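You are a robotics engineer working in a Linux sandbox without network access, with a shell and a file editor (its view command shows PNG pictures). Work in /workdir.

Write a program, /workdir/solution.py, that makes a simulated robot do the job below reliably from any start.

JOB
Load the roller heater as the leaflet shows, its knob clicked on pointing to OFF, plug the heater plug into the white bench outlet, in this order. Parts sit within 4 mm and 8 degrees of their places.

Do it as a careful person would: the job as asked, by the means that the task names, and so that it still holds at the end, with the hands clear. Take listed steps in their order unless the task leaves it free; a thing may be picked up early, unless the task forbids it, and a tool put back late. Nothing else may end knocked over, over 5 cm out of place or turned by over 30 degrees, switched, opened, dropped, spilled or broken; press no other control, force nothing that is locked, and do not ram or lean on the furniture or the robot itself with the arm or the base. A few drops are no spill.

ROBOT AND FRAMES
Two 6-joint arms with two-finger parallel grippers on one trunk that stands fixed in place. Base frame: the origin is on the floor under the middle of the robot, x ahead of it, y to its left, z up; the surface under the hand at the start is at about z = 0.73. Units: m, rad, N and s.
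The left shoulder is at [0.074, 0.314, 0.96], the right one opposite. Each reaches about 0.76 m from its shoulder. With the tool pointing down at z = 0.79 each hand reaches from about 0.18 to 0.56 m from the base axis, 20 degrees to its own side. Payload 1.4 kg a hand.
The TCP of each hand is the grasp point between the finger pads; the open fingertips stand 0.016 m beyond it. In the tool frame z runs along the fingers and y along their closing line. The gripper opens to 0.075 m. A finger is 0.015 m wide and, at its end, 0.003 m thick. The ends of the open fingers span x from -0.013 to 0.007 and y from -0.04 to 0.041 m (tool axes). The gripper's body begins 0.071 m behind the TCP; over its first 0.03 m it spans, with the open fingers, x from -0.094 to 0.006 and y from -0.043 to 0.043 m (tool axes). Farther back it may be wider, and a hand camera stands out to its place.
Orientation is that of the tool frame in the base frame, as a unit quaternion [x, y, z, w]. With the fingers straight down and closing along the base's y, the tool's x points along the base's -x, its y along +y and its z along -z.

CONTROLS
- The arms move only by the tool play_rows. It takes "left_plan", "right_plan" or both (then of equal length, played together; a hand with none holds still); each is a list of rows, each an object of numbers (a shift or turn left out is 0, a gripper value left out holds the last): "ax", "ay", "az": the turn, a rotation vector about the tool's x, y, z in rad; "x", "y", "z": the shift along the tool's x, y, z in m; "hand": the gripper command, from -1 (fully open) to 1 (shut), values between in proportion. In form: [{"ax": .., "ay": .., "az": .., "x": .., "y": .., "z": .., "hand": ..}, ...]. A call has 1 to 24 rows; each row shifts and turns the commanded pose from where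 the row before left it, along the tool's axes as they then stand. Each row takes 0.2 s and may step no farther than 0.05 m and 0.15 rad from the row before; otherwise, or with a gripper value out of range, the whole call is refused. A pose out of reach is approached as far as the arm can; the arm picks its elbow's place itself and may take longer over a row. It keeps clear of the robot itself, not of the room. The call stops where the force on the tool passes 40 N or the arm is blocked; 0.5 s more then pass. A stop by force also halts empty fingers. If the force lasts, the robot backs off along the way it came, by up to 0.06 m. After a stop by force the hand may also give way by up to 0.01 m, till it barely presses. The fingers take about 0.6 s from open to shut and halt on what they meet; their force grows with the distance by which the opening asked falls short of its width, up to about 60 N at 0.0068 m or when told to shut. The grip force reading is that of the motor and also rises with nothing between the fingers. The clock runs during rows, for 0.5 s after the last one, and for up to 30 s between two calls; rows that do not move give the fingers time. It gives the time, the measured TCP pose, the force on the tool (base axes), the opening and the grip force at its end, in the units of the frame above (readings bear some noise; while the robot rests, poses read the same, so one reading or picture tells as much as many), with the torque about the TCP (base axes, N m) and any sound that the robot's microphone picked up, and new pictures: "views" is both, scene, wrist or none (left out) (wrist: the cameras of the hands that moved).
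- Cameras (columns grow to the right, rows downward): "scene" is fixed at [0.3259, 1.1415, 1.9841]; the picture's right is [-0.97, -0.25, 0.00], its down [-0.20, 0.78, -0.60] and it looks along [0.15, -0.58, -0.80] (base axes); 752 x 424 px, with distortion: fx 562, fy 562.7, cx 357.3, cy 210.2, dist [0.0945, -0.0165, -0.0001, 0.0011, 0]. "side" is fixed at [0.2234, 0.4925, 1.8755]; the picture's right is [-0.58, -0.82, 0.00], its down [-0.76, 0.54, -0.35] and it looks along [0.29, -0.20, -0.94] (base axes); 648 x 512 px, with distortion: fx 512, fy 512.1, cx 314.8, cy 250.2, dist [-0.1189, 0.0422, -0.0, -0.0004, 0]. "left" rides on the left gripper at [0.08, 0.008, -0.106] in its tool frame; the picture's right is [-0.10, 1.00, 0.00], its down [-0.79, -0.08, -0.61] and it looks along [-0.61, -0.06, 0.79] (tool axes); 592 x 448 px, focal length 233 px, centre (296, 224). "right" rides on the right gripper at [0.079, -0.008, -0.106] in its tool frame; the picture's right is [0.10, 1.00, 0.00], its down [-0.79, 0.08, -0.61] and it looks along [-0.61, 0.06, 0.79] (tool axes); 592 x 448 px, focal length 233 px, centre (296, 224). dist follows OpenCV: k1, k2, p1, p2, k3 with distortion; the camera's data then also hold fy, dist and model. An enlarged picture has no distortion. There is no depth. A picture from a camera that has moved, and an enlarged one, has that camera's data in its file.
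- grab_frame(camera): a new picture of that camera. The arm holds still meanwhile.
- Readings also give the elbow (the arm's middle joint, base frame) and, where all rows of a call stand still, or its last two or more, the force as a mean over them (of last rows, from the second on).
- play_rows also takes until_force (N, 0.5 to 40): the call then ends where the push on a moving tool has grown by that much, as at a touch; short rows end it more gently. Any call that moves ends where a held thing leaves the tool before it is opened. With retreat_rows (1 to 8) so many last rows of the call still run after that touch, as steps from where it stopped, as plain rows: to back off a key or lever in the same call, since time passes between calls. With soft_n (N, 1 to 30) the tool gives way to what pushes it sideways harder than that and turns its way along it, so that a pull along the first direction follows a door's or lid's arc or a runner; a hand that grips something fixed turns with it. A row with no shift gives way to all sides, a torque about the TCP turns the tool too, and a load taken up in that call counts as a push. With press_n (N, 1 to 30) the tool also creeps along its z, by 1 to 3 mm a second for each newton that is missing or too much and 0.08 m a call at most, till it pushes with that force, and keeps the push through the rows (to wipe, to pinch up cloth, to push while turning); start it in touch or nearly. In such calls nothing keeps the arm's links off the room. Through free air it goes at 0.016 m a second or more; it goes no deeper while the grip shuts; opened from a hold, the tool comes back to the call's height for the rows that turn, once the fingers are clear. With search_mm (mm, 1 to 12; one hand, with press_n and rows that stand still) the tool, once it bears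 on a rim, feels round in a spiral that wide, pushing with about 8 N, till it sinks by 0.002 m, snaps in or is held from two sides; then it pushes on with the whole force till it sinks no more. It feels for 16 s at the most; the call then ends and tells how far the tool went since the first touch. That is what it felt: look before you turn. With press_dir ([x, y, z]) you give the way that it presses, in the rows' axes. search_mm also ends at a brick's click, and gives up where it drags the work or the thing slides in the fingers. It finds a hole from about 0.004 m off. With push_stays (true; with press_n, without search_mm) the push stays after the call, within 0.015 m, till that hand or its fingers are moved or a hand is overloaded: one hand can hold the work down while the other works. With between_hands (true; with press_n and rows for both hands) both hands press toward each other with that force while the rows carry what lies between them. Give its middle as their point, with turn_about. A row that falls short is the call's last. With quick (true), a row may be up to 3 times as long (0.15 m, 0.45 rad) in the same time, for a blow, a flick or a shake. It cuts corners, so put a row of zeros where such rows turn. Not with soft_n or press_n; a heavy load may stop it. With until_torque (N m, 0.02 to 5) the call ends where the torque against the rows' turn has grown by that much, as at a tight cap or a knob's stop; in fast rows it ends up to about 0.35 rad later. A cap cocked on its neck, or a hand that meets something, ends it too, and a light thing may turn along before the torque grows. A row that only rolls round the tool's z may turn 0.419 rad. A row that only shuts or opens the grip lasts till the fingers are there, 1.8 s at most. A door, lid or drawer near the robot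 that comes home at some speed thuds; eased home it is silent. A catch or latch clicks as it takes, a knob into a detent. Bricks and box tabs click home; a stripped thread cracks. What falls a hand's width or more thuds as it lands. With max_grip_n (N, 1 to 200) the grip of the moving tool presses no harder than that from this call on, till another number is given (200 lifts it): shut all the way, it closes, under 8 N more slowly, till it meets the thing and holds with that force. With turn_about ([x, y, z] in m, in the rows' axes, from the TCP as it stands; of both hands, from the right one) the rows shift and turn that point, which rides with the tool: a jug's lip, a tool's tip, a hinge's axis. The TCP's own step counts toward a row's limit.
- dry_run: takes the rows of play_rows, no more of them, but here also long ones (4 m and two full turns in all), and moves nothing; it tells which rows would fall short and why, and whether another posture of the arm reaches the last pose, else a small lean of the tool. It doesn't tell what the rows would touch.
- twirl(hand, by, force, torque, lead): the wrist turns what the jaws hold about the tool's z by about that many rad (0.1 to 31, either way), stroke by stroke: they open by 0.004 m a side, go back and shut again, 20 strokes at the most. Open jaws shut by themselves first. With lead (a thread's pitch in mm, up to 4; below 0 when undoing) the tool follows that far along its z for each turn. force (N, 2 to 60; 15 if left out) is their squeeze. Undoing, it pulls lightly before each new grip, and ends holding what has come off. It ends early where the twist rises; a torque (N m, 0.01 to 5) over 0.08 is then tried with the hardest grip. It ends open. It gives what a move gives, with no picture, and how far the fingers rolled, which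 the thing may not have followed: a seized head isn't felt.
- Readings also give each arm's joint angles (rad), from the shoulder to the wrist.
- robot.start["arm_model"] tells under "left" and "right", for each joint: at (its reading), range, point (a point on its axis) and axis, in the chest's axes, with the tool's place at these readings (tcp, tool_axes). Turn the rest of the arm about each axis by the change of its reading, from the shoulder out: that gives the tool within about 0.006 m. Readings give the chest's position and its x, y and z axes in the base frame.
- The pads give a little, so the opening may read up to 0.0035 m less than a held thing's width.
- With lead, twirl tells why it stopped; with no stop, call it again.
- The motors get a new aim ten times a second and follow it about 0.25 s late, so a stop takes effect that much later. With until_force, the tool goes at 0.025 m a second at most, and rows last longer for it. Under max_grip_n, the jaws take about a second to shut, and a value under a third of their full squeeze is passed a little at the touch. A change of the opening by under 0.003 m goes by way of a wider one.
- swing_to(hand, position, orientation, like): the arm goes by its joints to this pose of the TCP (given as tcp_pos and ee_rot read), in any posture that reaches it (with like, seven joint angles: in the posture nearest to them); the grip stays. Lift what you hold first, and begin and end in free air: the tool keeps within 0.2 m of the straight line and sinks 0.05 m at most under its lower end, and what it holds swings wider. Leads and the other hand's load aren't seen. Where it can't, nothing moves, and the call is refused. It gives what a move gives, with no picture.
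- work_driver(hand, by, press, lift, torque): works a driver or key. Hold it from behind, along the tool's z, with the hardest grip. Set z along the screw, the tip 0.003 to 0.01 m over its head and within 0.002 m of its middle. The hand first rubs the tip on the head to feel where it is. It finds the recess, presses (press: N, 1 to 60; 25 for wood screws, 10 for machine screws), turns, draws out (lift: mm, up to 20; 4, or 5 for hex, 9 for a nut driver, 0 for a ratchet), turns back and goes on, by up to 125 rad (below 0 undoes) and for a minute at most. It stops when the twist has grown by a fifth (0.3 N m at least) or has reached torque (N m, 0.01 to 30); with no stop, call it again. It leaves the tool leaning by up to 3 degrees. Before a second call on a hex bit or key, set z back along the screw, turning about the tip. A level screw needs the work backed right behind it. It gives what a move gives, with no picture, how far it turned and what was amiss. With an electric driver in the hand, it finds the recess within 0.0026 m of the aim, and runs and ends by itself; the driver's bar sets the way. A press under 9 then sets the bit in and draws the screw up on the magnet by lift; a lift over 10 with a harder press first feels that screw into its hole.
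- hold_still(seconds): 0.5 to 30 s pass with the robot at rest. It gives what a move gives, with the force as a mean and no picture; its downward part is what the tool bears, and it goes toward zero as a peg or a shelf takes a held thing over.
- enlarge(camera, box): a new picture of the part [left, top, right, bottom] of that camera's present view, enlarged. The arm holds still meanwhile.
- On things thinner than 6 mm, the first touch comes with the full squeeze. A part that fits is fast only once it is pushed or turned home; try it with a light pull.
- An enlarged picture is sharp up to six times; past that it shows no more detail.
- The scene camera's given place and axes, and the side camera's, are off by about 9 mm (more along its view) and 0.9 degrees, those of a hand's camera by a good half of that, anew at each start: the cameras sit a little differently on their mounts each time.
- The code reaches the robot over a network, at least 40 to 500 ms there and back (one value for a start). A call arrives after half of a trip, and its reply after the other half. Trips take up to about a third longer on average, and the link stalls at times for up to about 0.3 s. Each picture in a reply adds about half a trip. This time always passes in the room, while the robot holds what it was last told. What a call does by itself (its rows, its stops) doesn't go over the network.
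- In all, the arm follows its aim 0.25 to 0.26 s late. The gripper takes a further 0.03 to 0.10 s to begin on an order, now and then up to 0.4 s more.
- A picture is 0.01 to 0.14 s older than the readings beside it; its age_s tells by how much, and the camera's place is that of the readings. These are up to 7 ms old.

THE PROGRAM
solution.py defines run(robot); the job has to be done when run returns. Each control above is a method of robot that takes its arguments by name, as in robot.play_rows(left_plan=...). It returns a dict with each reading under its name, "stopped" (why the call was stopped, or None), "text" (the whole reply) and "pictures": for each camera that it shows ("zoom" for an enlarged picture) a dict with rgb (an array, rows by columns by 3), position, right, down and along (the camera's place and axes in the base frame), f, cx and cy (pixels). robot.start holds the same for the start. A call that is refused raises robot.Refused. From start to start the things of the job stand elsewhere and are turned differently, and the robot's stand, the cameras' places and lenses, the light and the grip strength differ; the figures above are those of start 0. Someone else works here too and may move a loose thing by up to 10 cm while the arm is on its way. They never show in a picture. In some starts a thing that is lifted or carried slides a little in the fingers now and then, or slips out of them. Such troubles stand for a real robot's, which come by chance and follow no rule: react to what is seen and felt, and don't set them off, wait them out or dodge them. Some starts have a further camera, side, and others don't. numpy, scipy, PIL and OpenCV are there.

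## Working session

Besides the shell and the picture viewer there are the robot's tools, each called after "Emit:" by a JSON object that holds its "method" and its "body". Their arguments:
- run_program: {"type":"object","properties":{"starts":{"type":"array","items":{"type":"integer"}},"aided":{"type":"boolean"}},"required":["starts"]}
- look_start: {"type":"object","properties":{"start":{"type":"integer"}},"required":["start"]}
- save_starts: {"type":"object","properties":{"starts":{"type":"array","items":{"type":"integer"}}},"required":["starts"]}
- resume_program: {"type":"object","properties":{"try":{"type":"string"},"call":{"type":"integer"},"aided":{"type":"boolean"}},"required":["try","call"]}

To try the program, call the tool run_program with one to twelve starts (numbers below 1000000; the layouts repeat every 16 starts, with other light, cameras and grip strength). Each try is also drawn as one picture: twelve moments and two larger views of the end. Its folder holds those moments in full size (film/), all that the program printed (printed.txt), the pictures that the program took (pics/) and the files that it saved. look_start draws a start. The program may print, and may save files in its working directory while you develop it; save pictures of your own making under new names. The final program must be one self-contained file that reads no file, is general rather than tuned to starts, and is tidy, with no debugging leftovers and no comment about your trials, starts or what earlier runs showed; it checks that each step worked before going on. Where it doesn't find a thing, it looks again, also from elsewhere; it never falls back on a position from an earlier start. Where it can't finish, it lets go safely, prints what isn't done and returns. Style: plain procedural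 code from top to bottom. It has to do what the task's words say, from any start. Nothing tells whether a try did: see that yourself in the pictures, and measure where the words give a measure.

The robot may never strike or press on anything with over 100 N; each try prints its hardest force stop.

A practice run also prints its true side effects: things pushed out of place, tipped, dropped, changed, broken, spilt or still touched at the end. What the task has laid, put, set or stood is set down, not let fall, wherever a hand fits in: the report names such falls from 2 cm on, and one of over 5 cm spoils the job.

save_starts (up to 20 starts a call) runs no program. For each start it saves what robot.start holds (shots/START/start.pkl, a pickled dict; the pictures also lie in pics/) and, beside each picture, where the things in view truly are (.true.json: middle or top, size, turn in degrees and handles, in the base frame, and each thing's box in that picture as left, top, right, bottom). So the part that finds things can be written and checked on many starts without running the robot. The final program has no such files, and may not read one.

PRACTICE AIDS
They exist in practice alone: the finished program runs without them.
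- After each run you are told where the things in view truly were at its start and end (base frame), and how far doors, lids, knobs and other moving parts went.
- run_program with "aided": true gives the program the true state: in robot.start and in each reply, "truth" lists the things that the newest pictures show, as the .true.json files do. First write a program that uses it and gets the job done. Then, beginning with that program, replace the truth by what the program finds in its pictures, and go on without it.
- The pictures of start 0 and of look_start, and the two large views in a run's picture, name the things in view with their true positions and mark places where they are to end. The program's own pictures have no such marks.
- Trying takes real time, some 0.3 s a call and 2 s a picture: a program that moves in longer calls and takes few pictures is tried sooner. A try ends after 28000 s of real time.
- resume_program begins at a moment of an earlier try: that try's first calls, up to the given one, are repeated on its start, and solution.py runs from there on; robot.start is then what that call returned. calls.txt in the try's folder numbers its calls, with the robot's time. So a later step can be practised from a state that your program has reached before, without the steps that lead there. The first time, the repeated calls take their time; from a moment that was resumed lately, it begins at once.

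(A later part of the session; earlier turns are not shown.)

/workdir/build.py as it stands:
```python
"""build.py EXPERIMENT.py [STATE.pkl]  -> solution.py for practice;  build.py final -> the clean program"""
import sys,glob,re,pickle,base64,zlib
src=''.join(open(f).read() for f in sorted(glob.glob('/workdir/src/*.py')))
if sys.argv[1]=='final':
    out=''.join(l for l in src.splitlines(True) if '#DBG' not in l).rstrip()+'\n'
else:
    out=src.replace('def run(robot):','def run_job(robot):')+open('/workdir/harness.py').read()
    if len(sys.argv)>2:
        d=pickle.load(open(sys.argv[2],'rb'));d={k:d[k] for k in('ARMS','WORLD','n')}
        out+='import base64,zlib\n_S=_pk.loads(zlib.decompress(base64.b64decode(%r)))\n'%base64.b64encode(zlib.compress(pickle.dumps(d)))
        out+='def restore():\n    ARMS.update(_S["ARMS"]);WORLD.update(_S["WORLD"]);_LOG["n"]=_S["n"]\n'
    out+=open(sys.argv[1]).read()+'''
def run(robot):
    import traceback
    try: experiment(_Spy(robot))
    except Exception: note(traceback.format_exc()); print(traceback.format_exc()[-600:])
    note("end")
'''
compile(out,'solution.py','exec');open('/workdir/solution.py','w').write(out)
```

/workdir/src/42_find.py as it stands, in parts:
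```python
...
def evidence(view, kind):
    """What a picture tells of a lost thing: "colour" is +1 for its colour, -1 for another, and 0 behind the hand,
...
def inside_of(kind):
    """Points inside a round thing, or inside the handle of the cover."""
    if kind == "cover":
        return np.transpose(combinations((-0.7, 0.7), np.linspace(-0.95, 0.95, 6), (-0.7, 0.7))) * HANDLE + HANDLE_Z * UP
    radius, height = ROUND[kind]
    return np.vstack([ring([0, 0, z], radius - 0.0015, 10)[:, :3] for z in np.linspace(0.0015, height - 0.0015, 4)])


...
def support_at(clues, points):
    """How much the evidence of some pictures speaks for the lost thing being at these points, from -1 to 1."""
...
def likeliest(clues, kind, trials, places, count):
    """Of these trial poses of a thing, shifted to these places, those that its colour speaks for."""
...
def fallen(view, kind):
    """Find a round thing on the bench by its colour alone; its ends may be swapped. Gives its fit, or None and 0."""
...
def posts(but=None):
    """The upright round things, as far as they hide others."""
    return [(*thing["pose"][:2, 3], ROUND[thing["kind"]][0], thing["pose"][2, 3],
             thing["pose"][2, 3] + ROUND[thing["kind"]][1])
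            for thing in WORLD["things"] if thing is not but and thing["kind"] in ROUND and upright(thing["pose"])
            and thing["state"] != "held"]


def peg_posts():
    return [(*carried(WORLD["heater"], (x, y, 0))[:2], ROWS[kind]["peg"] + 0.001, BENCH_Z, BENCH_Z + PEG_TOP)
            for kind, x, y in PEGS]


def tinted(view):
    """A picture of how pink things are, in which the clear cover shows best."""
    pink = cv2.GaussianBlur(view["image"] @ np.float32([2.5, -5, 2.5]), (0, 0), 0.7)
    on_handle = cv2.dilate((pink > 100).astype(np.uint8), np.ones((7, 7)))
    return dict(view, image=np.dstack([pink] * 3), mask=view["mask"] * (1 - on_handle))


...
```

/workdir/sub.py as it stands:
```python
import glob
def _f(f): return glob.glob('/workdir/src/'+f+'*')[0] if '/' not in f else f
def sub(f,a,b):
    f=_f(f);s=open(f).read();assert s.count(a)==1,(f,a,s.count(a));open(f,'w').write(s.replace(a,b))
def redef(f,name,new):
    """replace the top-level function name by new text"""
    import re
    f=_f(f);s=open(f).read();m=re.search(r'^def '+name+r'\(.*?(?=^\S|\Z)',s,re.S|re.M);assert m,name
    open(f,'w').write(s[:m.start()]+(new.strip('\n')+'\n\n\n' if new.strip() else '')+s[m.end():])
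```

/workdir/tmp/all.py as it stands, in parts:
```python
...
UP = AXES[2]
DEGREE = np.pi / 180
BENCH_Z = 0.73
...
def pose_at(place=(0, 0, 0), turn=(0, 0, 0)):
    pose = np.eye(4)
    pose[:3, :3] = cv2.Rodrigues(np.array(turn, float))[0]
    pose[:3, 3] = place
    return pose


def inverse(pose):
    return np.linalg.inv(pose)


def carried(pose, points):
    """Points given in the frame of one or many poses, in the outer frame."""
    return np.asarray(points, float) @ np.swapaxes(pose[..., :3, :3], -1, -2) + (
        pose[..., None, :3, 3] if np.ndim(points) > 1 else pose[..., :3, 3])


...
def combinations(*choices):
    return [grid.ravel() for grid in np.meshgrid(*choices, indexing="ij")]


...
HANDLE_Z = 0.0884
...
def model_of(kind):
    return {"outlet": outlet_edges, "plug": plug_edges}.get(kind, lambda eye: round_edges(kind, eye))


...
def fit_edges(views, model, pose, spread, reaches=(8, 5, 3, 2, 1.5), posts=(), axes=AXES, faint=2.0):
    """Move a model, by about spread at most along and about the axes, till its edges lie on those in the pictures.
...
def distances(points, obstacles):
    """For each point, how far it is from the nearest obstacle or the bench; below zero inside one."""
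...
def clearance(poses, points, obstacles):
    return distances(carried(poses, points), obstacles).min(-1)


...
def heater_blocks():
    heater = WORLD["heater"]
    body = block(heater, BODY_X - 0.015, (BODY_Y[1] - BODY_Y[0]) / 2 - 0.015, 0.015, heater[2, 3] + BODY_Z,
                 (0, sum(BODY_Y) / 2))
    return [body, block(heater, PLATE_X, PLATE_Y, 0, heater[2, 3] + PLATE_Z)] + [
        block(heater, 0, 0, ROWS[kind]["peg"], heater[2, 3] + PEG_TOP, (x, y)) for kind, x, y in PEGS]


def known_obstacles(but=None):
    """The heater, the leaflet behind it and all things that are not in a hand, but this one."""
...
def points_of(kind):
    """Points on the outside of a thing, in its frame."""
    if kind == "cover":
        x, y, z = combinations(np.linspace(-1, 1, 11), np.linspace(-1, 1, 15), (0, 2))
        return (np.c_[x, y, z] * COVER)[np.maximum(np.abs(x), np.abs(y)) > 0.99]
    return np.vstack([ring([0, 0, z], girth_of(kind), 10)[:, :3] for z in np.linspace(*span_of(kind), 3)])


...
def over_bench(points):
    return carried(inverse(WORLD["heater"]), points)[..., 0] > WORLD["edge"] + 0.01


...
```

View /workdir/tmp/o.png

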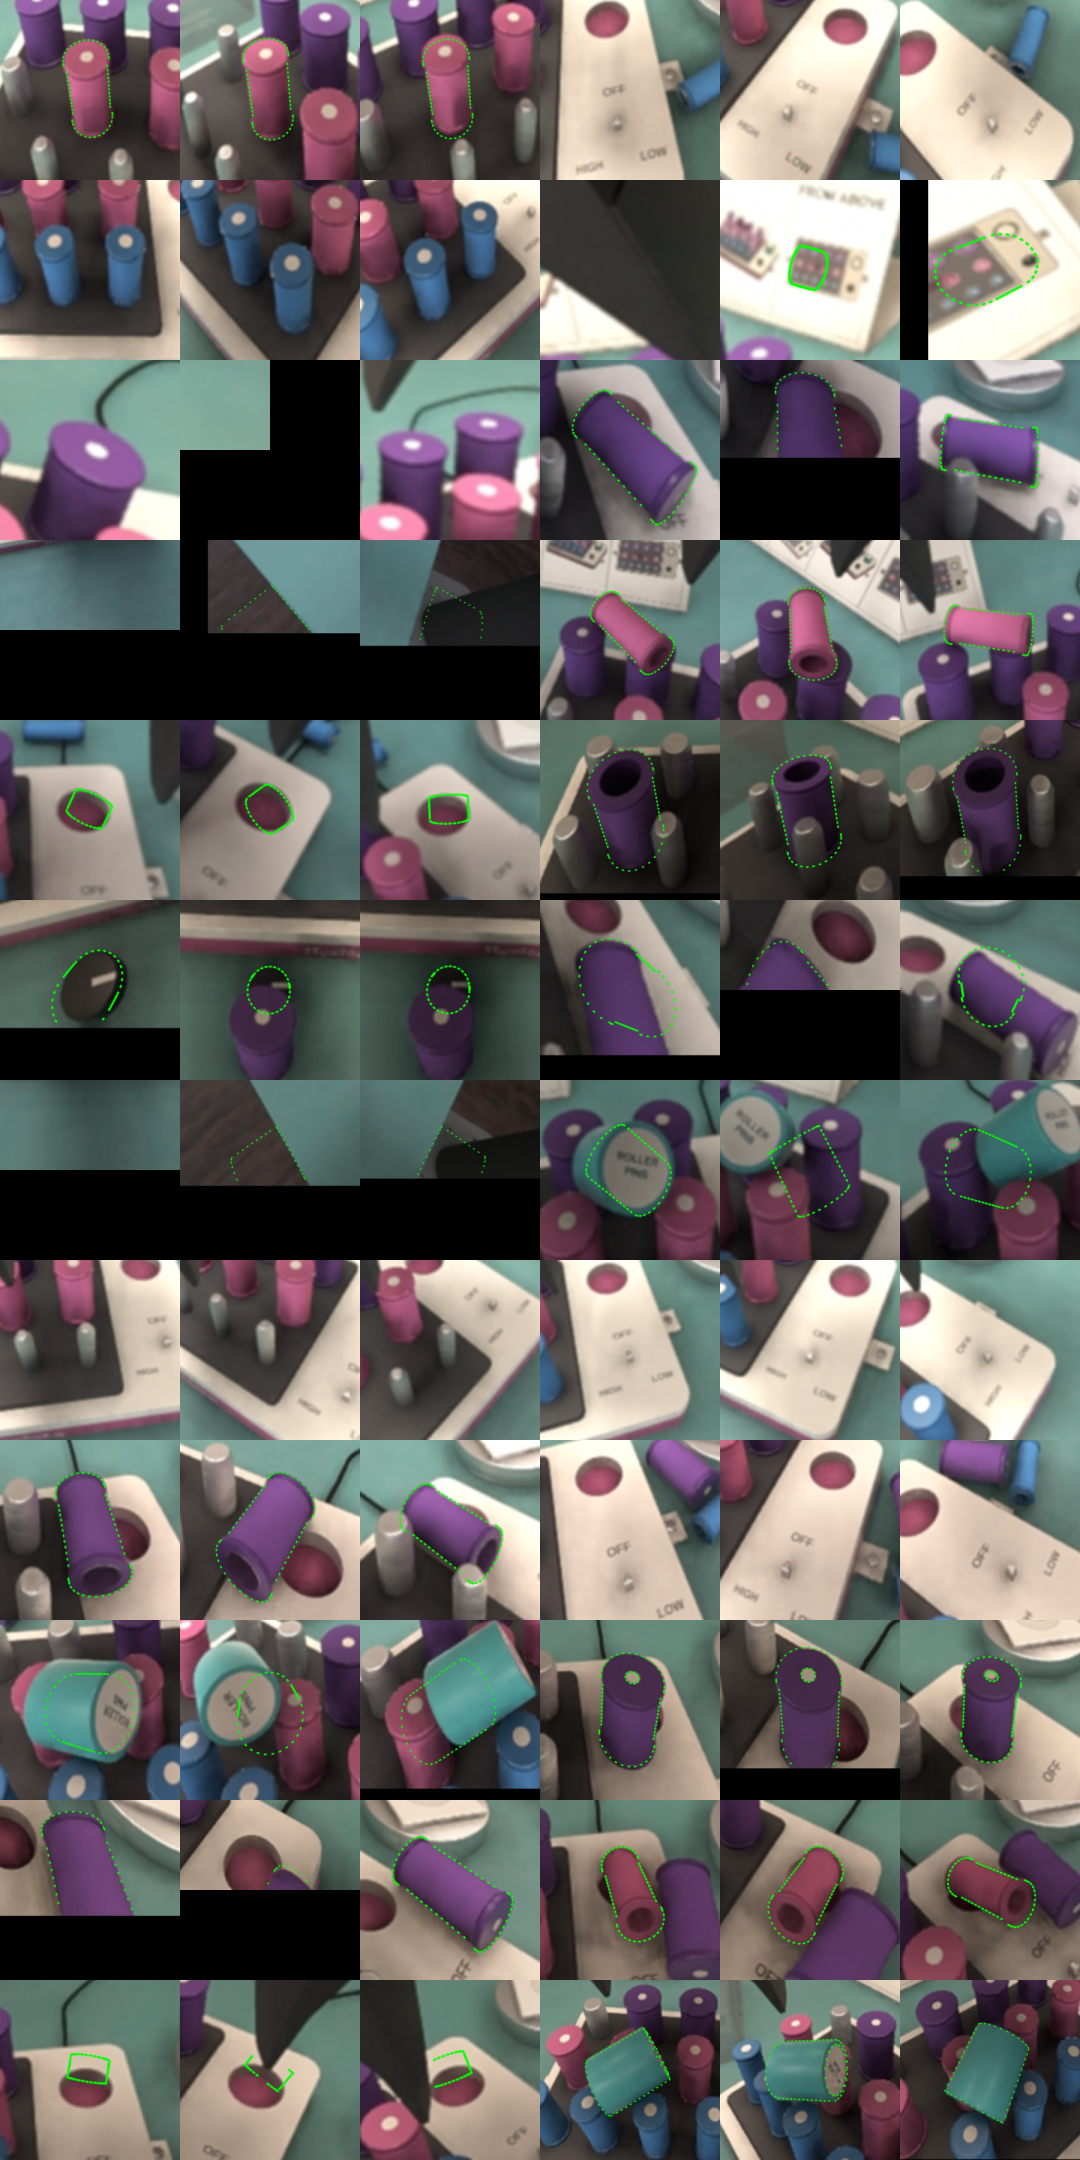

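```bash
cd /workdir && cat src/10_base.py && sed -n 1,135p src/35_move.py
```

```text
"""Load the roller heater as its leaflet shows and plug it into the bench outlet.

The arms' readings are several millimetres and degrees off, so both arms are first calibrated by looking at
the heater with their hand cameras. Everything else is found in hand-camera pictures too: first roughly, by
colour in a picture laid flat on a level plane, then exactly, by fitting the edges of a simple model.
Poses are 4 x 4 matrices in the base frame; lengths are in metres and angles in radians.
"""
import cv2
import numpy as np
from scipy.spatial.transform import Rotation

AXES = np.eye(3)
UP = AXES[2]
DEGREE = np.pi / 180
BENCH_Z = 0.73

ARMS = {}     # per hand: commanded pose, latest readings, calibration and what it carries
WORLD = {}    # what has been found: the heater, the outlet and the loose things


# ---------------------------------------------------------------- geometry

def unit(v):
    v = np.asarray(v, float)
    return v / np.maximum(np.linalg.norm(v, axis=-1, keepdims=True), 1e-12)


def wrapped(angle):
    return (angle + np.pi) % (2 * np.pi) - np.pi


def pose_at(place=(0, 0, 0), turn=(0, 0, 0)):
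    pose = np.eye(4)
    pose[:3, :3] = cv2.Rodrigues(np.array(turn, float))[0]
    pose[:3, 3] = place
    return pose


def inverse(pose):
    return np.linalg.inv(pose)


def carried(pose, points):
    """Points given in the frame of one or many poses, in the outer frame."""
    return np.asarray(points, float) @ np.swapaxes(pose[..., :3, :3], -1, -2) + (
        pose[..., None, :3, 3] if np.ndim(points) > 1 else pose[..., :3, 3])


def shifted(pose, shift):
    result = np.array(pose)
    result[..., :3, 3] += shift
    return result


def nudged(pose, change):
    """The pose shifted by change[:3] and turned about its own origin by change[3:], in base axes."""
    result = pose_at(pose[:3, 3] + change[:3], change[3:])
    result[:3, :3] = result[:3, :3] @ pose[:3, :3]
    return result


def change_to(goal, pose):
    """The change that nudges pose to goal; works on many poses at once."""
    turn = goal[..., :3, :3] @ np.swapaxes(pose[..., :3, :3], -1, -2)
    return np.concatenate([goal[..., :3, 3] - pose[..., :3, 3], Rotation.from_matrix(turn).as_rotvec()], -1)


def yaw_of(pose):
    return np.arctan2(pose[1, 0], pose[0, 0])


def upright(pose):
    return pose[2, 2] > 0.9


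def tool_pose(place, heading, pitch, roll=0.0):
    """Fingers down, leaning by pitch toward heading; the hand camera then stands on the far side from it."""
    angles = np.stack(np.broadcast_arrays(heading, np.pi - np.asarray(pitch), roll), -1)
    pose = np.zeros(angles.shape[:-1] + (4, 4))
    pose[..., :3, :3] = Rotation.from_euler("ZYZ", angles).as_matrix()
    pose[..., :3, 3] = place
    pose[..., 3, 3] = 1
    return pose


def combinations(*choices):
    return [grid.ravel() for grid in np.meshgrid(*choices, indexing="ij")]


def straight(start, goal, step=0.03, turn_step=0.1):
    """Poses along the straight way to goal, without the start."""
    change = change_to(goal, start)
    count = int(np.ceil(max(np.linalg.norm(change[:3]) / step, np.linalg.norm(change[3:]) / turn_step, 1e-3)))
    return np.array([nudged(start, change * (k + 1) / count) for k in range(count)])


# ---------------------------------------------------------------- moving

OPEN_GAP = 0.075
SWING_PLAY = 0.0018    # backlash of the first joint, which no weight takes up
EVERYWHERE = (0.6, 0.3, 0, 0.5, 0.9, 0)    # the ground plan of an obstacle that covers all within reach
UNEXPLORED = [(*EVERYWHERE, BENCH_Z + 0.105)]    # as high as anything on the bench


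def take_readings(reply):
    heard = reply["text"].partition("heard:")[2].partition("\n")[0]
    if "snap" in heard or "pop" in heard:
        WORLD["clicked"] = heard.rfind("snap") > heard.rfind("pop")
    for hand, arm in ARMS.items():
        arm["raw"] = pose_at(reply[hand + "_tcp_pos"], Rotation.from_quat(reply[hand + "_ee_rot"]).as_rotvec())
        joints = joints_for(hand, arm["raw"])
        arm["swing"] = np.clip(arm.get("swing", joints[0]), joints[0] - SWING_PLAY, joints[0] + SWING_PLAY)
        arm["read"] = chain(hand, np.r_[arm["swing"], joints[1:]])[0]
        arm["joints"] = reply[hand + "_joint angles"]
        arm["gap"] = reply[hand + "_finger_gap"]
        arm["force"] = np.array(reply[hand + "_wrist_force"])
        slipped = f"({hand} hand): the held thing left the tool" in (reply.get("stopped") or "")
        if arm["load"] is not None and (slipped or arm["gap"] < arm["load"]["width"] - 0.008):
            note("lost", hand, arm["load"]["kind"], arm["gap"], tool_of(hand)[:3, 3])  #DBG
            note_fall(hand)


def begin(start):
    WORLD.clear()
    WORLD.update(heater=pose_at((1, 0, BENCH_Z)), things=[], unexplored=UNEXPLORED, lost=None, clicked=False)
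    for hand in SHOULDER:
        ARMS[hand] = {"errors": USUAL_ERRORS, "fingertips": [], "sightings": [], "lag": np.zeros(6), "load": None,
                      "unsure": False, "bench colour": np.array([90.0, 130.0, 120.0])}
    take_readings(start)
    for hand, arm in ARMS.items():
        picture = start["pictures"][hand]
        arm["mount"] = inverse(arm["raw"]) @ given_pose(picture)
        arm["picture size"], arm["f"] = picture["rgb"].shape[1::-1], picture["f"]
        arm["command"] = arm["read"]


def play(robot, hand, commands, gap=None, leash=0.025, **options):
    """Take the commanded pose through these poses, one a row, as long as the arm follows. Gives the last reply."""
    arm = ARMS[hand]
    for first in range(0, len(commands), 24):
        rows = []
        for command in commands[first:first + 24]:
            step = inverse(arm["command"]) @ command
            values = np.r_[step[:3, 3], Rotation.from_matrix(step[:3, :3]).as_rotvec()]
            rows.append(dict(zip(("x", "y", "z", "ax", "ay", "az"), values.tolist())))
            arm["command"] = command
        if gap is not None:
            rows[0]["hand"] = float(np.clip(1 - 2 * gap / OPEN_GAP, -1, 1))
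        reply = robot.play_rows(**{hand + "_plan": rows}, **options)
        take_readings(reply)
        if reply["stopped"] or "out of reach" in reply["text"]:
            arm.update(command=arm["read"], lag=np.zeros(6), unsure=True)
            note("resync", hand, reply["stopped"], arm["force"])  #DBG
            break
        if np.linalg.norm((arm["read"] - arm["command"])[:3, 3]) > leash + 0.012 * weight_in(hand):
            arm["unsure"] = True
            note("astray", hand, change_to(arm["read"], arm["command"]) * 1e3, arm["force"])  #DBG
            break
    return reply


def follow(robot, hand, stretches, speed=0.2, gap=None, **options):
    """Follow stretches of true tool poses, easing into and out of each. Gives the last reply."""
    arm = ARMS[hand]
    commands = [arm["command"]]
    for stretch in stretches:
        aims = [nudged(pose, arm["lag"]) for pose in command_for(hand, stretch)]
        poses = np.array([commands[-1]] + aims)
        changes = change_to(poses[1:], poses[:-1])
        lengths = np.max([np.linalg.norm(changes[:, :3], axis=1), np.linalg.norm(changes[:, 3:], axis=1) / 3.2,
                          np.abs(np.diff(joints_for(hand, poses), axis=0)).max(1) / 5], 0)
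        marks = np.r_[0, np.cumsum(lengths + 1e-9)]
        count = int(np.ceil(1.45 * marks[-1] / (0.2 * speed)))
        time = np.arange(1, count + 1) / count
        for mark in marks[-1] * (0.25 * time + 0.75 * np.sin(time * np.pi / 2) ** 2) * (1 - 1e-9):
            k = min(np.searchsorted(marks, mark), len(changes)) - 1
            commands.append(nudged(poses[k], changes[k] * (mark - marks[k]) / (marks[k + 1] - marks[k])))
    return play(robot, hand, commands[1:] + commands[-1:], gap, **options)


def move(robot, hand, goal, speed=0.12, gap=None, **options):
    """Go straight to a true pose. Tells whether nothing stopped the move."""
    return not follow(robot, hand, [goal[None]], speed, gap, **options)["stopped"]


def settle(robot, hand, goal, tolerance=0.0008, tries=3, back=UP, too_high=0.003):
    """Come down to rest at a pose in spite of the joints' friction, by coming in anew with a corrected aim."""
    if not move(robot, hand, goal, 0.08):
        return False
    for attempt in range(tries + 1):
        miss = change_to(goal, tool_of(hand))
        note("settle", hand, attempt, miss * 1e3)  #DBG
        there = np.linalg.norm(miss[:2]) < tolerance and -too_high < miss[2] < max(tolerance, 0.003)
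        if there or attempt == tries or np.linalg.norm(miss[:3]) > 0.016:
            break
        ARMS[hand]["lag"] = ARMS[hand]["lag"] + miss * [0.9, 0.9, 0.7, 0.7, 0.7, 0.7]
        if follow(robot, hand, [shifted(goal, 0.011 * back)[None], goal[None]], 0.06)["stopped"]:
            return False
    return np.linalg.norm(miss[:3]) < 0.006


def set_gap(robot, hand, gap):
    play(robot, hand, [ARMS[hand]["command"]], gap)


def grip(robot, hand, force):
    """Shut the fingers and give the width that they hold."""
    play(robot, hand, [ARMS[hand]["command"]] * 2, 0.0, max_grip_n=force)
    return ARMS[hand]["gap"]


# ---------------------------------------------------------------- keeping clear of things
# An obstacle is an upright block with round corners: x, y, yaw, half length, half width, corner radius, top.

def hand_points(hand, gap):
    """Points on the surface of the hand and its camera, in the tool's frame."""
    heights, backs, thicknesses = np.array(FINGER[::-1]).T
    points = []
    for z in (0.016, 0.009, 0.001, -0.009, -0.02, -0.032, -0.045, -0.058):
        back, thick = np.interp(z, heights, backs), np.interp(z, heights, thicknesses)
        points += [(x, sign * (gap / 2 + y), z) for x in np.linspace(back, 0.006, 2 + int((0.006 - back) / 0.014))
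                   for y in (0, thick) for sign in (-1, 1)]
    for z, wide in ((-0.068, max(gap / 2 + 0.028, 0.044)), (-0.09, 0.044)):
        points += [(x, y, z) for x in (-0.094, 0.007) for y in np.linspace(-wide, wide, 9)]
        points += [(x, y, z) for x in np.linspace(-0.08, -0.008, 5) for y in (-wide, wide)]
    points += [(x, y, -0.068) for x in np.linspace(-0.074, -0.013, 4) for y in np.linspace(-0.03, 0.03, 4)]
    points += [(0.03 * np.cos(a) - TOOL_SIDE, 0.03 * np.sin(a), z) for a in np.arange(8) * np.pi / 4
               for z in (-0.12, -0.16, -0.2)]
    mount = ARMS[hand]["mount"]
    camera = carried(mount, np.transpose(combinations((-0.011, 0, 0.011), (-0.011, 0.011), (-0.022, 0))))
    rod = np.linspace((-0.01, 0, -0.125), camera.mean(0), 9)
```

```bash
cd /workdir && sed -n 135,290p src/35_move.py; grep -n "def posts" -A22 src/*.py | cut -d- -f3- | head -60; grep -n "def fit_edges" -A50 src/30_vision.py | cut -d- -f2-
```

```text
    rod = np.linspace((-0.01, 0, -0.125), camera.mean(0), 9)
    return np.vstack([points, camera, rod + (0, 0, 0.005)])


def distances(points, obstacles):
    """For each point, how far it is from the nearest obstacle or the bench; below zero inside one."""
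    points = np.asarray(points, np.float32)
    result = points[..., 2] - BENCH_Z
    low, high = points.reshape(-1, 3).min(0), points.reshape(-1, 3).max(0)
    for x, y, yaw, length, width, radius, top in np.asarray(obstacles).tolist():
        size = length + width + radius + 0.03
        if top < low[2] - 0.03 or not (low[0] - size < x < high[0] + size and low[1] - size < y < high[1] + size):
            continue
        near = points[..., 2] < top + 0.03
        dx, dy, dz = (points[near] - np.float32([x, y, top])).T
        a = np.abs(dx * np.cos(yaw) + dy * np.sin(yaw)) - length
        b = np.abs(dy * np.cos(yaw) - dx * np.sin(yaw)) - width
        side = np.hypot(np.maximum(a, 0), np.maximum(b, 0)) + np.minimum(np.maximum(a, b), 0) - radius
        away = np.hypot(np.maximum(side, 0), np.maximum(dz, 0)) + np.minimum(np.maximum(side, dz), 0)
        result[near] = np.minimum(result[near], away)
    return np.minimum(result, 0.03)


def clearance(poses, points, obstacles):
    return distances(carried(poses, points), obstacles).min(-1)


def block(pose, length, width, radius, top, centre=(0, 0)):
    return (*carried(pose, (*centre, 0))[:2], yaw_of(pose), length, width, radius, top)


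def heater_blocks():
    heater = WORLD["heater"]
    body = block(heater, BODY_X - 0.015, (BODY_Y[1] - BODY_Y[0]) / 2 - 0.015, 0.015, heater[2, 3] + BODY_Z,
                 (0, sum(BODY_Y) / 2))
    return [body, block(heater, PLATE_X, PLATE_Y, 0, heater[2, 3] + PLATE_Z)] + [
        block(heater, 0, 0, ROWS[kind]["peg"], heater[2, 3] + PEG_TOP, (x, y)) for kind, x, y in PEGS]


def known_obstacles(but=None):
    """The heater, the leaflet behind it and all things that are not in a hand, but this one."""
    found = heater_blocks() + [block(WORLD["heater"], *LEAFLET)]
    for thing in WORLD["things"]:
        if thing is not but and thing["state"] != "held":
            found += blocks_of(thing)
    return found


def obstacles(but=None):
    return known_obstacles(but) + WORLD["unexplored"]


def raised(hand, pose, level):
    """The pose lifted to a level, and drawn in toward the shoulder as far as that takes."""
    inward = unit((SHOULDER[hand] - pose[:3, 3]) * [1, 1, 0])
    if level <= pose[2, 3]:
        return pose
    trials = np.array([shifted(pose, (level - pose[2, 3]) * UP + draw * inward) for draw in np.arange(0, 0.1, 0.004)])
    return trials[(joint_room(hand, trials) > min(joint_room(hand, pose), 0) - 1e-6).argmax()]


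def anything_moved():
    """Someone may have moved a loose thing to anywhere, so the whole bench counts as covered with the tallest."""
    heights = [ROUND[thing["kind"]][1] for thing in WORLD["things"] if thing["kind"] in ROUND and thing["state"] == "loose"]
    return [(*EVERYWHERE, BENCH_Z + max(heights + [0.015]) - 0.007)]


def kept_low(arcs, clear):
    """From arcs one above the other, the highest of them clear all along: a way that rises only where it has to."""
    needs = len(arcs) - np.cumprod(clear[::-1], 0).sum(0)
    places = np.arange(len(needs))
    return arcs[(needs - np.maximum(np.abs(places[:, None] - places) - 1, 0)).max(1), places]


def way_between(hand, start, goal, gap):
    """Stretches up, over and down that keep the hand and its load clear of everything, or None."""
    load = ARMS[hand]["load"]
    points = np.vstack([hand_points(hand, gap)] + ([] if load is None else [carried(load["offset"], points_of(load["kind"]))]))
    blocks, least_room = obstacles() + anything_moved(), min(joint_room(hand, start), 0) - 0.06
    count = 6 + int(np.abs(joints_for(hand, goal) - joints_for(hand, start)).max() / 0.04)
    for needed in (0.029, 0.02, 0.01)[not weight_in(hand):]:
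        arcs, clear = [], []
        for level in np.arange(min(start[2, 3], goal[2, 3]), max(start[2, 3], goal[2, 3]) + 0.2, 0.01):
            ends = joints_for(hand, np.array([raised(hand, start, level), raised(hand, goal, level)]))
            arcs.append(chain(hand, np.linspace(*ends, count))[0])
            clear.append((joint_room(hand, arcs[-1]) > least_room) & (clearance(arcs[-1], points, blocks) >= needed))
            if clear[-1].all():
                arc = arcs[-1] if load is None else kept_low(np.array(arcs), np.array(clear))
                up, down = (abs((one - two)[2, 3]) > 0.002 for one, two in ((arc[0], start), (arc[-1], goal)))
                return [arc[:1]] * int(up) + [arc[1:]] + [goal[None]] * int(down)
    return None


def drawn_in(hand, pose):
    return shifted(pose, 0.1 * unit((SHOULDER[hand] - pose[:3, 3]) * [1, 1, 0]) + 0.03 * UP)


def way_to(hand, goal, gap):
    """A clear way from here to a goal, if need be by way of poses nearer to the robot, or None."""
    start = tool_of(hand)
    back, ahead = drawn_in(hand, start), drawn_in(hand, goal)
    for stops in ([], [ahead], [back], [back, ahead], [rest_pose(hand)], [back, rest_pose(hand), ahead]):
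        legs = [way_between(hand, *ends, gap) for ends in zip([start] + stops, stops + [goal])]
        if all(legs):
            return sum(legs, [])
    return None


def travel(robot, hand, goal, gap=None):
    """Go to a true pose by a clear way, gently with a load, and anew if a row falls short. Tells whether it got there."""
    arm = ARMS[hand]
    for _ in range(4):
        way = way_to(hand, goal, max(arm["gap"], gap or 0))
        if way is None:
            note("no way", hand, goal[:3, 3])  #DBG
            return False
        arm["lag"] = np.zeros(6)
        reply = follow(robot, hand, way, 0.2 if arm["load"] is None else 0.12, gap)
        if reply["stopped"]:
            return False
        if np.linalg.norm((tool_of(hand) - goal)[:3, 3]) < 0.04:
            if arm["unsure"]:
                renew_command(robot, hand, command_for(hand, goal))
            return np.linalg.norm((tool_of(hand) - goal)[:3, 3]) < 0.02
        if "out of reach" not in reply["text"]:
            break
    return False


def renew_command(robot, hand, command):
    """In free air, set the commanded pose outright, since stops and pressing have moved it by an unknown bit."""
    arm = ARMS[hand]
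    note("renew", change_to(arm["read"], command) * 1e3)  #DBG
    try:
        take_readings(robot.swing_to(hand=hand, position=command[:3, 3].tolist(), like=list(arm["joints"]),
                                     orientation=Rotation.from_matrix(command[:3, :3]).as_quat().tolist()))
    except robot.Refused:
        note("refused")  #DBG
        return
    note("renewed", change_to(arm["read"], command) * 1e3)  #DBG
    arm.update(command=command, unsure=False)


def rest_pose(hand):
    side = 1 if hand == "left" else -1
    return tool_pose((0.25, 0.52 * side, 0.98), 0.5 * side, 0.0)


def park(robot, hand):
    return np.linalg.norm((rest_pose(hand) - tool_of(hand))[:3, 3]) < 0.03 or travel(robot, hand, rest_pose(hand))


def other(hand):
    return "right" if hand == "left" else "left"


src/42_find.py:263:def posts(but=None):
    """The upright round things, as far as they hide others."""
    return [(*thing["pose"][:2, 3], ROUND[thing["kind"]][0], thing["pose"][2, 3],
             thing["pose"][2, 3] + ROUND[thing["kind"]][1])
            for thing in WORLD["things"] if thing is not but and thing["kind"] in ROUND and upright(thing["pose"])
            and thing["state"] != "held"]


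def peg_posts():
    return [(*carried(WORLD["heater"], (x, y, 0))[:2], ROWS[kind]["peg"] + 0.001, BENCH_Z, BENCH_Z + PEG_TOP)
            for kind, x, y in PEGS]


def tinted(view):
    """A picture of how pink things are, in which the clear cover shows best."""
    pink = cv2.GaussianBlur(view["image"] @ np.float32([2.5, -5, 2.5]), (0, 0), 0.7)
    on_handle = cv2.dilate((pink > 100).astype(np.uint8), np.ones((7, 7)))
    return dict(view, image=np.dstack([pink] * 3), mask=view["mask"] * (1 - on_handle))


def fit_cover(view, pose, spread, axes):
    """Fit the cover. If it isn't where expected, its handle is sought first."""
    view, handle, loose = tinted(view), pose @ pose_at(HANDLE_Z * UP), 0.25 * spread[5]
242:def fit_edges(views, model, pose, spread, reaches=(8, 5, 3, 2, 1.5), posts=(), axes=AXES, faint=2.0):
    """Move a model, by about spread at most along and about the axes, till its edges lie on those in the pictures.

    Gives the pose, the share of the visible edges that were met, and the information matrix of the pose.
    """
    weight = np.kron(np.eye(2), axes) / np.asarray(spread, float)
    start, prior = pose, weight @ weight.T
    for reach in reaches:
        matches = []
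        for view in views:
            rows, pixels, normals = edges_in(view, model, pose, posts)
            if len(rows) >= 6:
                away, strength = nearest_edges(view, pixels, normals, rows[:, 9], reach)
                matches.append((view, rows[:, :3], pixels + normals * away[:, None], normals,
                                np.clip((strength - faint) / (3 * faint), 0, 1)))
        if not matches:
            return start, 0.0, prior
        trust = np.concatenate([match[4] for match in matches])
        for sharpness in (2.5, 3.0, 3.5, 4.0):
            slopes, misses = [], []
            for view, local, targets, normals, _ in matches:
                points = carried(pose, local)
                pixels = project(view, points)
                camera = view["pose"][:3, :3]
                depth = (points - view["pose"][:3, 3]) @ camera[:, 2]
                slope = np.c_[normals * view["f"], -((pixels - view["centre"]) * normals).sum(1)] @ camera.T
                slope /= depth[:, None]
                slopes.append(np.hstack([slope, np.cross(points - pose[:3, 3], slope)]))
                misses.append(((targets - pixels) * normals).sum(1))
            slopes, misses = np.vstack(slopes), np.concatenate(misses)
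            scale = max(0.5, reach / sharpness)
            weights = trust / (1 + (misses / scale) ** 2) ** 2 / (2 * scale) ** 2
            information = slopes.T @ (slopes * weights[:, None]) + prior
            pose = nudged(pose, np.linalg.solve(information,
                                                slopes.T @ (weights * misses) - prior @ change_to(pose, start)))
    return pose, float(((np.abs(misses) < 0.8) & (trust > 0)).mean()), information


def best_fit(fits):
    return max(fits, key=lambda fit: fit[1])


def fit_or_seek(view, model, pose, spread, search, posts, axes=AXES, enough=0.75):
    """Fit a model that should be off by search at most; if that goes badly, seek it three times as far off."""
    widest = max(search * view["f"] / np.linalg.norm(pose[:3, 3] - view["pose"][:3, 3]), 3)
    reaches = np.geomspace(widest, 1.5, 2 + int(np.log(widest / 1.5) / 0.45))
    fitted, share, _ = fit_edges([view], model, pose, spread, reaches, posts, axes)
    if share < enough:
        shift = (swung_onto_edges(view, model, pose, 2 * int(1.5 * widest), posts=posts) - pose)[:3, 3]
        second, second_share, _ = fit_edges([view], model, shifted(pose, shift), spread, reaches, posts, axes)
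        if second_share > share:
```

```bash
cd /workdir && python - <<'E'
from sub import *
redef('42','perched','''def may_rest(kind, pose):
    """Whether a thing in this pose touches the bench, the heater or another thing, without being sunk into one."""
    solids = [found for found in known_obstacles() if found not in heater_blocks()[2:]]
    return (clearance(pose, inside_of(kind), solids) > -0.005
            and clearance(pose, points_of(kind), known_obstacles()) < 0.012)


def perched(views, kind, near):
    """Find a thing that rests on or against others near a place, in pictures from several sides. Gives its fit."""
    clues, span = [evidence(view, kind) for view in views], np.arange(-0.24, 0.24, 0.004)
    heights, tilts = ((np.arange(0.08, 0.2, 0.004), np.arange(-48, 49, 12)) if kind == "cover" else
                      (np.arange(0.008, 0.14, 0.004), np.arange(6, 180, 12)))
    places = np.transpose(combinations(near[0] + span, near[1] + span, BENCH_Z + heights))
    support = support_at(clues, places) * over_bench(places) * (distances(places, solids()) > 0.006)
    order = np.argsort(-support)[:1500]
    trials = np.array([pose_at(turn=yaw * DEGREE * UP) @ pose_at(turn=(tilt * DEGREE, 0, 0))
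                       for yaw, tilt in zip(*combinations(np.arange(0, 180, 12), tilts))])
    poses = likeliest(clues, kind, trials @ pose_at(-inside_of(kind).mean(0)), places[order[support[order] > 0.4]],
                      6 if kind == "cover" else 24)
    views, model, origin = (([tinted(view) for view in views], cover_edges, pose_at(HANDLE_Z * UP)) if kind == "cover"
                            else (views, model_of(kind), pose_at()))
    fits = [fit_edges(views, model, pose @ origin, [0.005] * 3 + [0.15] * 3, np.geomspace(reach, 1.5, 7), posts() + peg_posts())
            for pose in poses for reach in (6, 14)]
    fits = [(pose @ inverse(origin), share) for pose, share, _ in fits if may_rest(kind, pose @ inverse(origin))]
    return max(fits, default=(None, 0), key=lambda fit: fit[1] + support_at(clues, carried(fit[0], inside_of(kind))).mean())
''')
redef('42','may_rest','''def solids():
    """The known obstacles but the pegs, over which a hollow roller may have fallen."""
    return [found for found in known_obstacles() if found not in heater_blocks()[2:]]


def may_rest(kind, pose):
    """Whether a thing in this pose touches the bench, the heater or another thing, without being sunk into one."""
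    return clearance(pose, inside_of(kind), solids()) > -0.005 and clearance(pose, points_of(kind), known_obstacles()) < 0.012
''')
E
grep -n LEAFLET src/25*; time python t87.py '048*' large,medium,small,pot,knob; cp tmp/o.png tmp/o1.png;  python t87.py '048*' cover; cp tmp/o.png tmp/o2.png; python t87.py '048*' pot,knob >/dev/null
```

```text
13:LEAFLET = (0.08, 0.23, 0, BENCH_Z + 0.3, (0.29, 0.2))    # the room that is kept free for its stand
runs/048_start512 medium 0.79 (array([-0.006,  0.029,  0.102]), array([ 0.009,  0.002, -1.   ])) 4.7
runs/048_start512 small 0 None 0.4
runs/048_start512 small 0 None 0.5
runs/048_start512 knob 0 None 4.7
runs/048_start512 pot 0 None 0.4
runs/048_start514 large 0.89 (array([-0.018, -0.152,  0.056]), array([ 0.962,  0.272, -0.035])) 5.1
runs/048_start514 knob 0 None 3.3
runs/048_start515 medium 0.85 (array([0.03 , 0.02 , 0.121]), array([ 0.774,  0.631, -0.053])) 5.3
runs/048_start515 knob 0.39 (array([ 0.039, -0.155,  0.056]), array([-0.285,  0.611, -0.738])) 3.3
runs/048_start518 large 0.85 (array([0.013, 0.054, 0.105]), array([ 0.001,  0.007, -1.   ])) 4.9
runs/048_start518 knob 0.73 (array([-0.131,  0.02 ,  0.021]), array([ 0.524, -0.074, -0.848])) 4.8
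runs/048_start519 large 0 None 4.0
runs/048_start519 knob 0 None 3.0
runs/048_start519 pot 0 None 2.9
runs/048_start521 small 0 None 0.3
runs/048_start521 knob 0 None 0.7
runs/048_start523 large 0.94 (array([ 0.008, -0.124,  0.055]), array([ 0.964, -0.267, -0.015])) 4.6
runs/048_start523 small 0 None 0.4
runs/048_start523 pot 0.4 (array([-0.025,  0.007,  0.125]), array([ 0.26, -0.22, -0.94])) 4.0
runs/048_start524 large 0.74 (array([ 0.027, -0.14 ,  0.037]), array([-0.029,  0.014,  0.999])) 4.7
runs/048_start524 large 0.93 (array([ 0.035, -0.189,  0.056]), array([-0.941,  0.34 ,  0.007])) 4.7
runs/048_start524 medium 0 None 4.1
runs/048_start524 knob 0.33 (array([ 0.057, -0.156,  0.045]), array([ 0.637, -0.087,  0.766])) 1.4
runs/048_start524 pot 0.68 (array([-0.043,  0.036,  0.112]), array([ 0.362, -0.9  ,  0.242])) 4.2
runs/048_start512 cover 0 None 0.1
runs/048_start514 cover 0.47 (array([-0.004,  0.108,  0.054]), array([0.259, 0.404, 0.877])) 8.0
runs/048_start515 cover 0.7 (array([-0.017,  0.097,  0.053]), array([-0.004,  0.461,  0.887])) 8.3
runs/048_start518 cover 0.65 (array([-0.001,  0.103,  0.052]), array([0.118, 0.442, 0.889])) 7.3
runs/048_start519 cover 0.75 (array([-0.01 ,  0.095,  0.042]), array([0.004, 0.363, 0.932])) 7.4
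runs/048_start521 cover 0 None 0.2
runs/048_start523 cover 0.75 (array([-0.076,  0.148,  0.056]), array([0.321, 0.435, 0.841])) 7.5
runs/048_start524 cover 0.67 (array([-0.05 ,  0.076,  0.053]), array([-0.334,  0.313,  0.889])) 6.8
real	1m17.452s
user	1m20.959s
sys	0m0.565s
```

View /workdir/tmp/o.png

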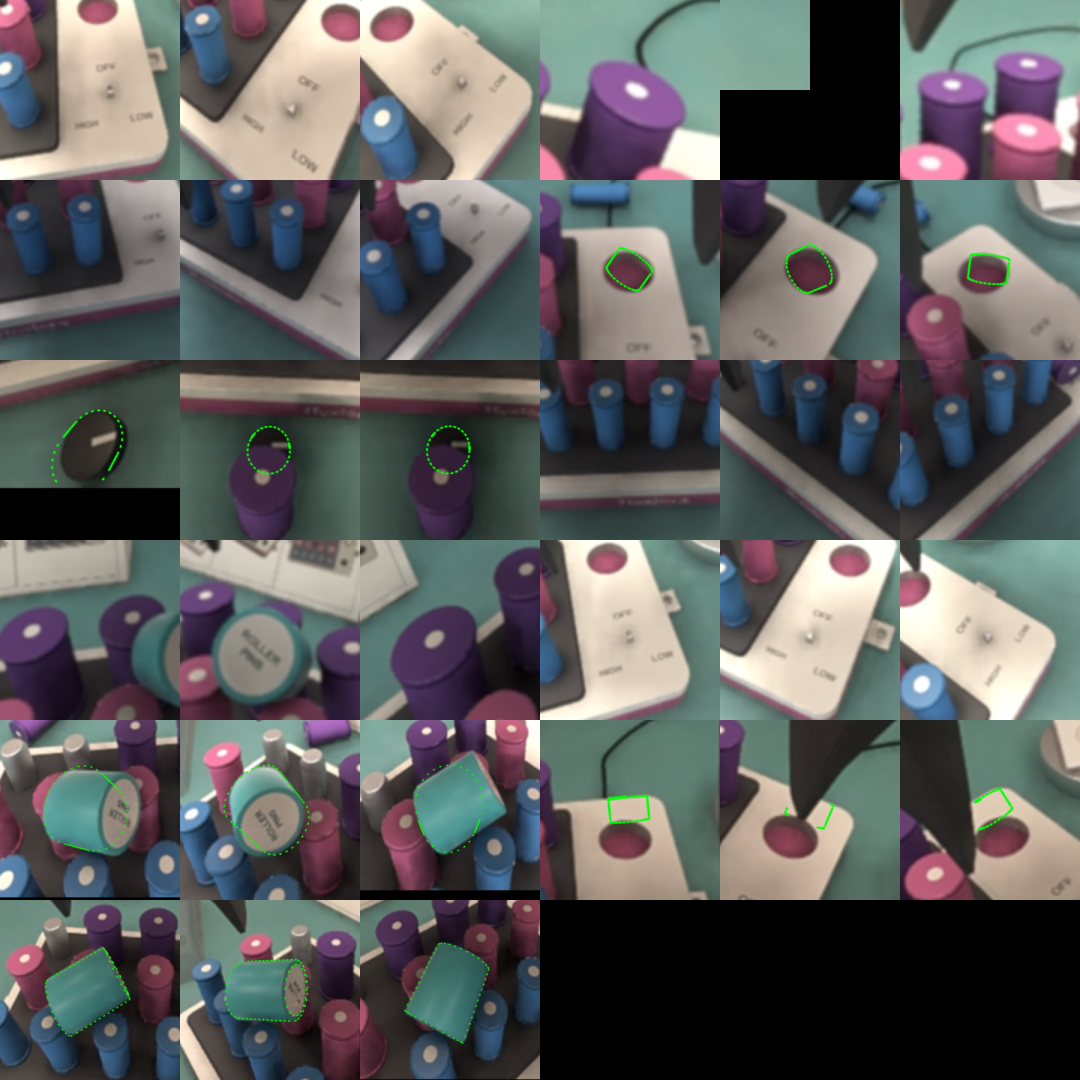

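```bash
cd /workdir && python - <<'E'
from sub import *
redef('42','may_rest','''def may_rest(kind, pose):
    """Whether a thing in this pose touches the bench, the heater or another thing, without being sunk into one."""
    sunk = distances(carried(pose, inside_of(kind)), solids()) < -0.003
    return sunk.mean() < 0.15 and clearance(pose, points_of(kind), known_obstacles()) < 0.012
''')
E
python t87.py '048*' large,medium,small,pot,knob | grep -v None; cat ex/drop2.py; python build.py ex/tumble.py
```

```text
runs/048_start512 medium 0.79 (array([-0.006,  0.029,  0.102]), array([ 0.009,  0.002, -1.   ])) 4.7
runs/048_start514 large 0.89 (array([-0.018, -0.152,  0.056]), array([ 0.962,  0.272, -0.035])) 4.9
runs/048_start515 medium 0.85 (array([0.03 , 0.02 , 0.121]), array([ 0.774,  0.631, -0.053])) 5.2
runs/048_start515 knob 0.39 (array([ 0.039, -0.155,  0.056]), array([-0.285,  0.611, -0.738])) 3.4
runs/048_start518 large 0.85 (array([0.013, 0.054, 0.105]), array([ 0.001,  0.007, -1.   ])) 5.4
runs/048_start518 knob 0.73 (array([-0.131,  0.02 ,  0.021]), array([ 0.524, -0.074, -0.848])) 5.1
runs/048_start519 large 0.33 (array([-0.036, -0.124,  0.075]), array([ 0.525, -0.473, -0.708])) 4.5
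runs/048_start523 large 0.94 (array([ 0.008, -0.124,  0.055]), array([ 0.964, -0.267, -0.015])) 5.4
runs/048_start523 pot 0.36 (array([-0.027, -0.004,  0.12 ]), array([ 0.46 ,  0.039, -0.887])) 4.7
runs/048_start524 large 0.74 (array([ 0.027, -0.14 ,  0.037]), array([-0.029,  0.014,  0.999])) 5.2
runs/048_start524 large 0.93 (array([ 0.035, -0.189,  0.056]), array([-0.941,  0.34 ,  0.007])) 5.2
runs/048_start524 medium 0.83 (array([ 0.002, -0.153,  0.063]), array([ 0.912, -0.139, -0.386])) 4.5
runs/048_start524 knob 0.28 (array([ 0.051, -0.152,  0.039]), array([ 0.693, -0.379,  0.613])) 1.6
runs/048_start524 pot 0.68 (array([-0.043,  0.036,  0.112]), array([ 0.362, -0.9  ,  0.242])) 4.6
def experiment(robot):
    """practice only: open the fingers in mid-carry now and then"""
    rng=np.random.default_rng(int(abs(robot.start["pictures"]["left"]["rgb"].astype(float).sum())))
    real=robot._r;state={"armed":False}
    class Dropper:
        start=real.start;Refused=real.Refused
        def __getattr__(s,name): return getattr(real,name)
        def play_rows(s,**k):
            key="left_plan" if "left_plan" in k else "right_plan";hand=key[:-5];rows=k[key]
            if state["armed"] and ARMS[hand]["load"] is not None and len(rows)>=14:
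                state["armed"]=False;n=int(rng.integers(7,len(rows)-1))
                real.play_rows(**{key:rows[:n]+[dict(rows[n],hand=-0.9),rows[n+1],{}]});_LOG["n"]+=1
                r=dict(real.play_rows(**{key:[{}]}));r["stopped"]=f"DROP row {n} ({hand} hand): the held thing left the tool"
                note("text: DROP",ARMS[hand]["load"]["kind"],n)
                return r
            return real.play_rows(**k)
    robot._r=Dropper()
    lp=globals()["load_part"];pi=globals()["plug_in"]
    def lp2(robot,kind,x,y):
        state["armed"]=rng.random()<(0.4 if kind in ROWS else 0.8)
        if not lp(robot,kind,x,y):
            note("text: FAILED",kind);COUNTS[kind]-=1
            for t in things_of(kind,"loose"): forget(t)
            WORLD["lost"]=None
        return True
    def pi2(robot):
        state["armed"]=True
        return pi(robot)
    se=globals()["search"]
    def se2(robot):
        if not se(robot):
            for kind in missing(): note("text: GONE",kind);COUNTS[kind]=len(things_of(kind))
    globals().update(load_part=lp2,plug_in=pi2,search=se2)
    run_job(robot)
```

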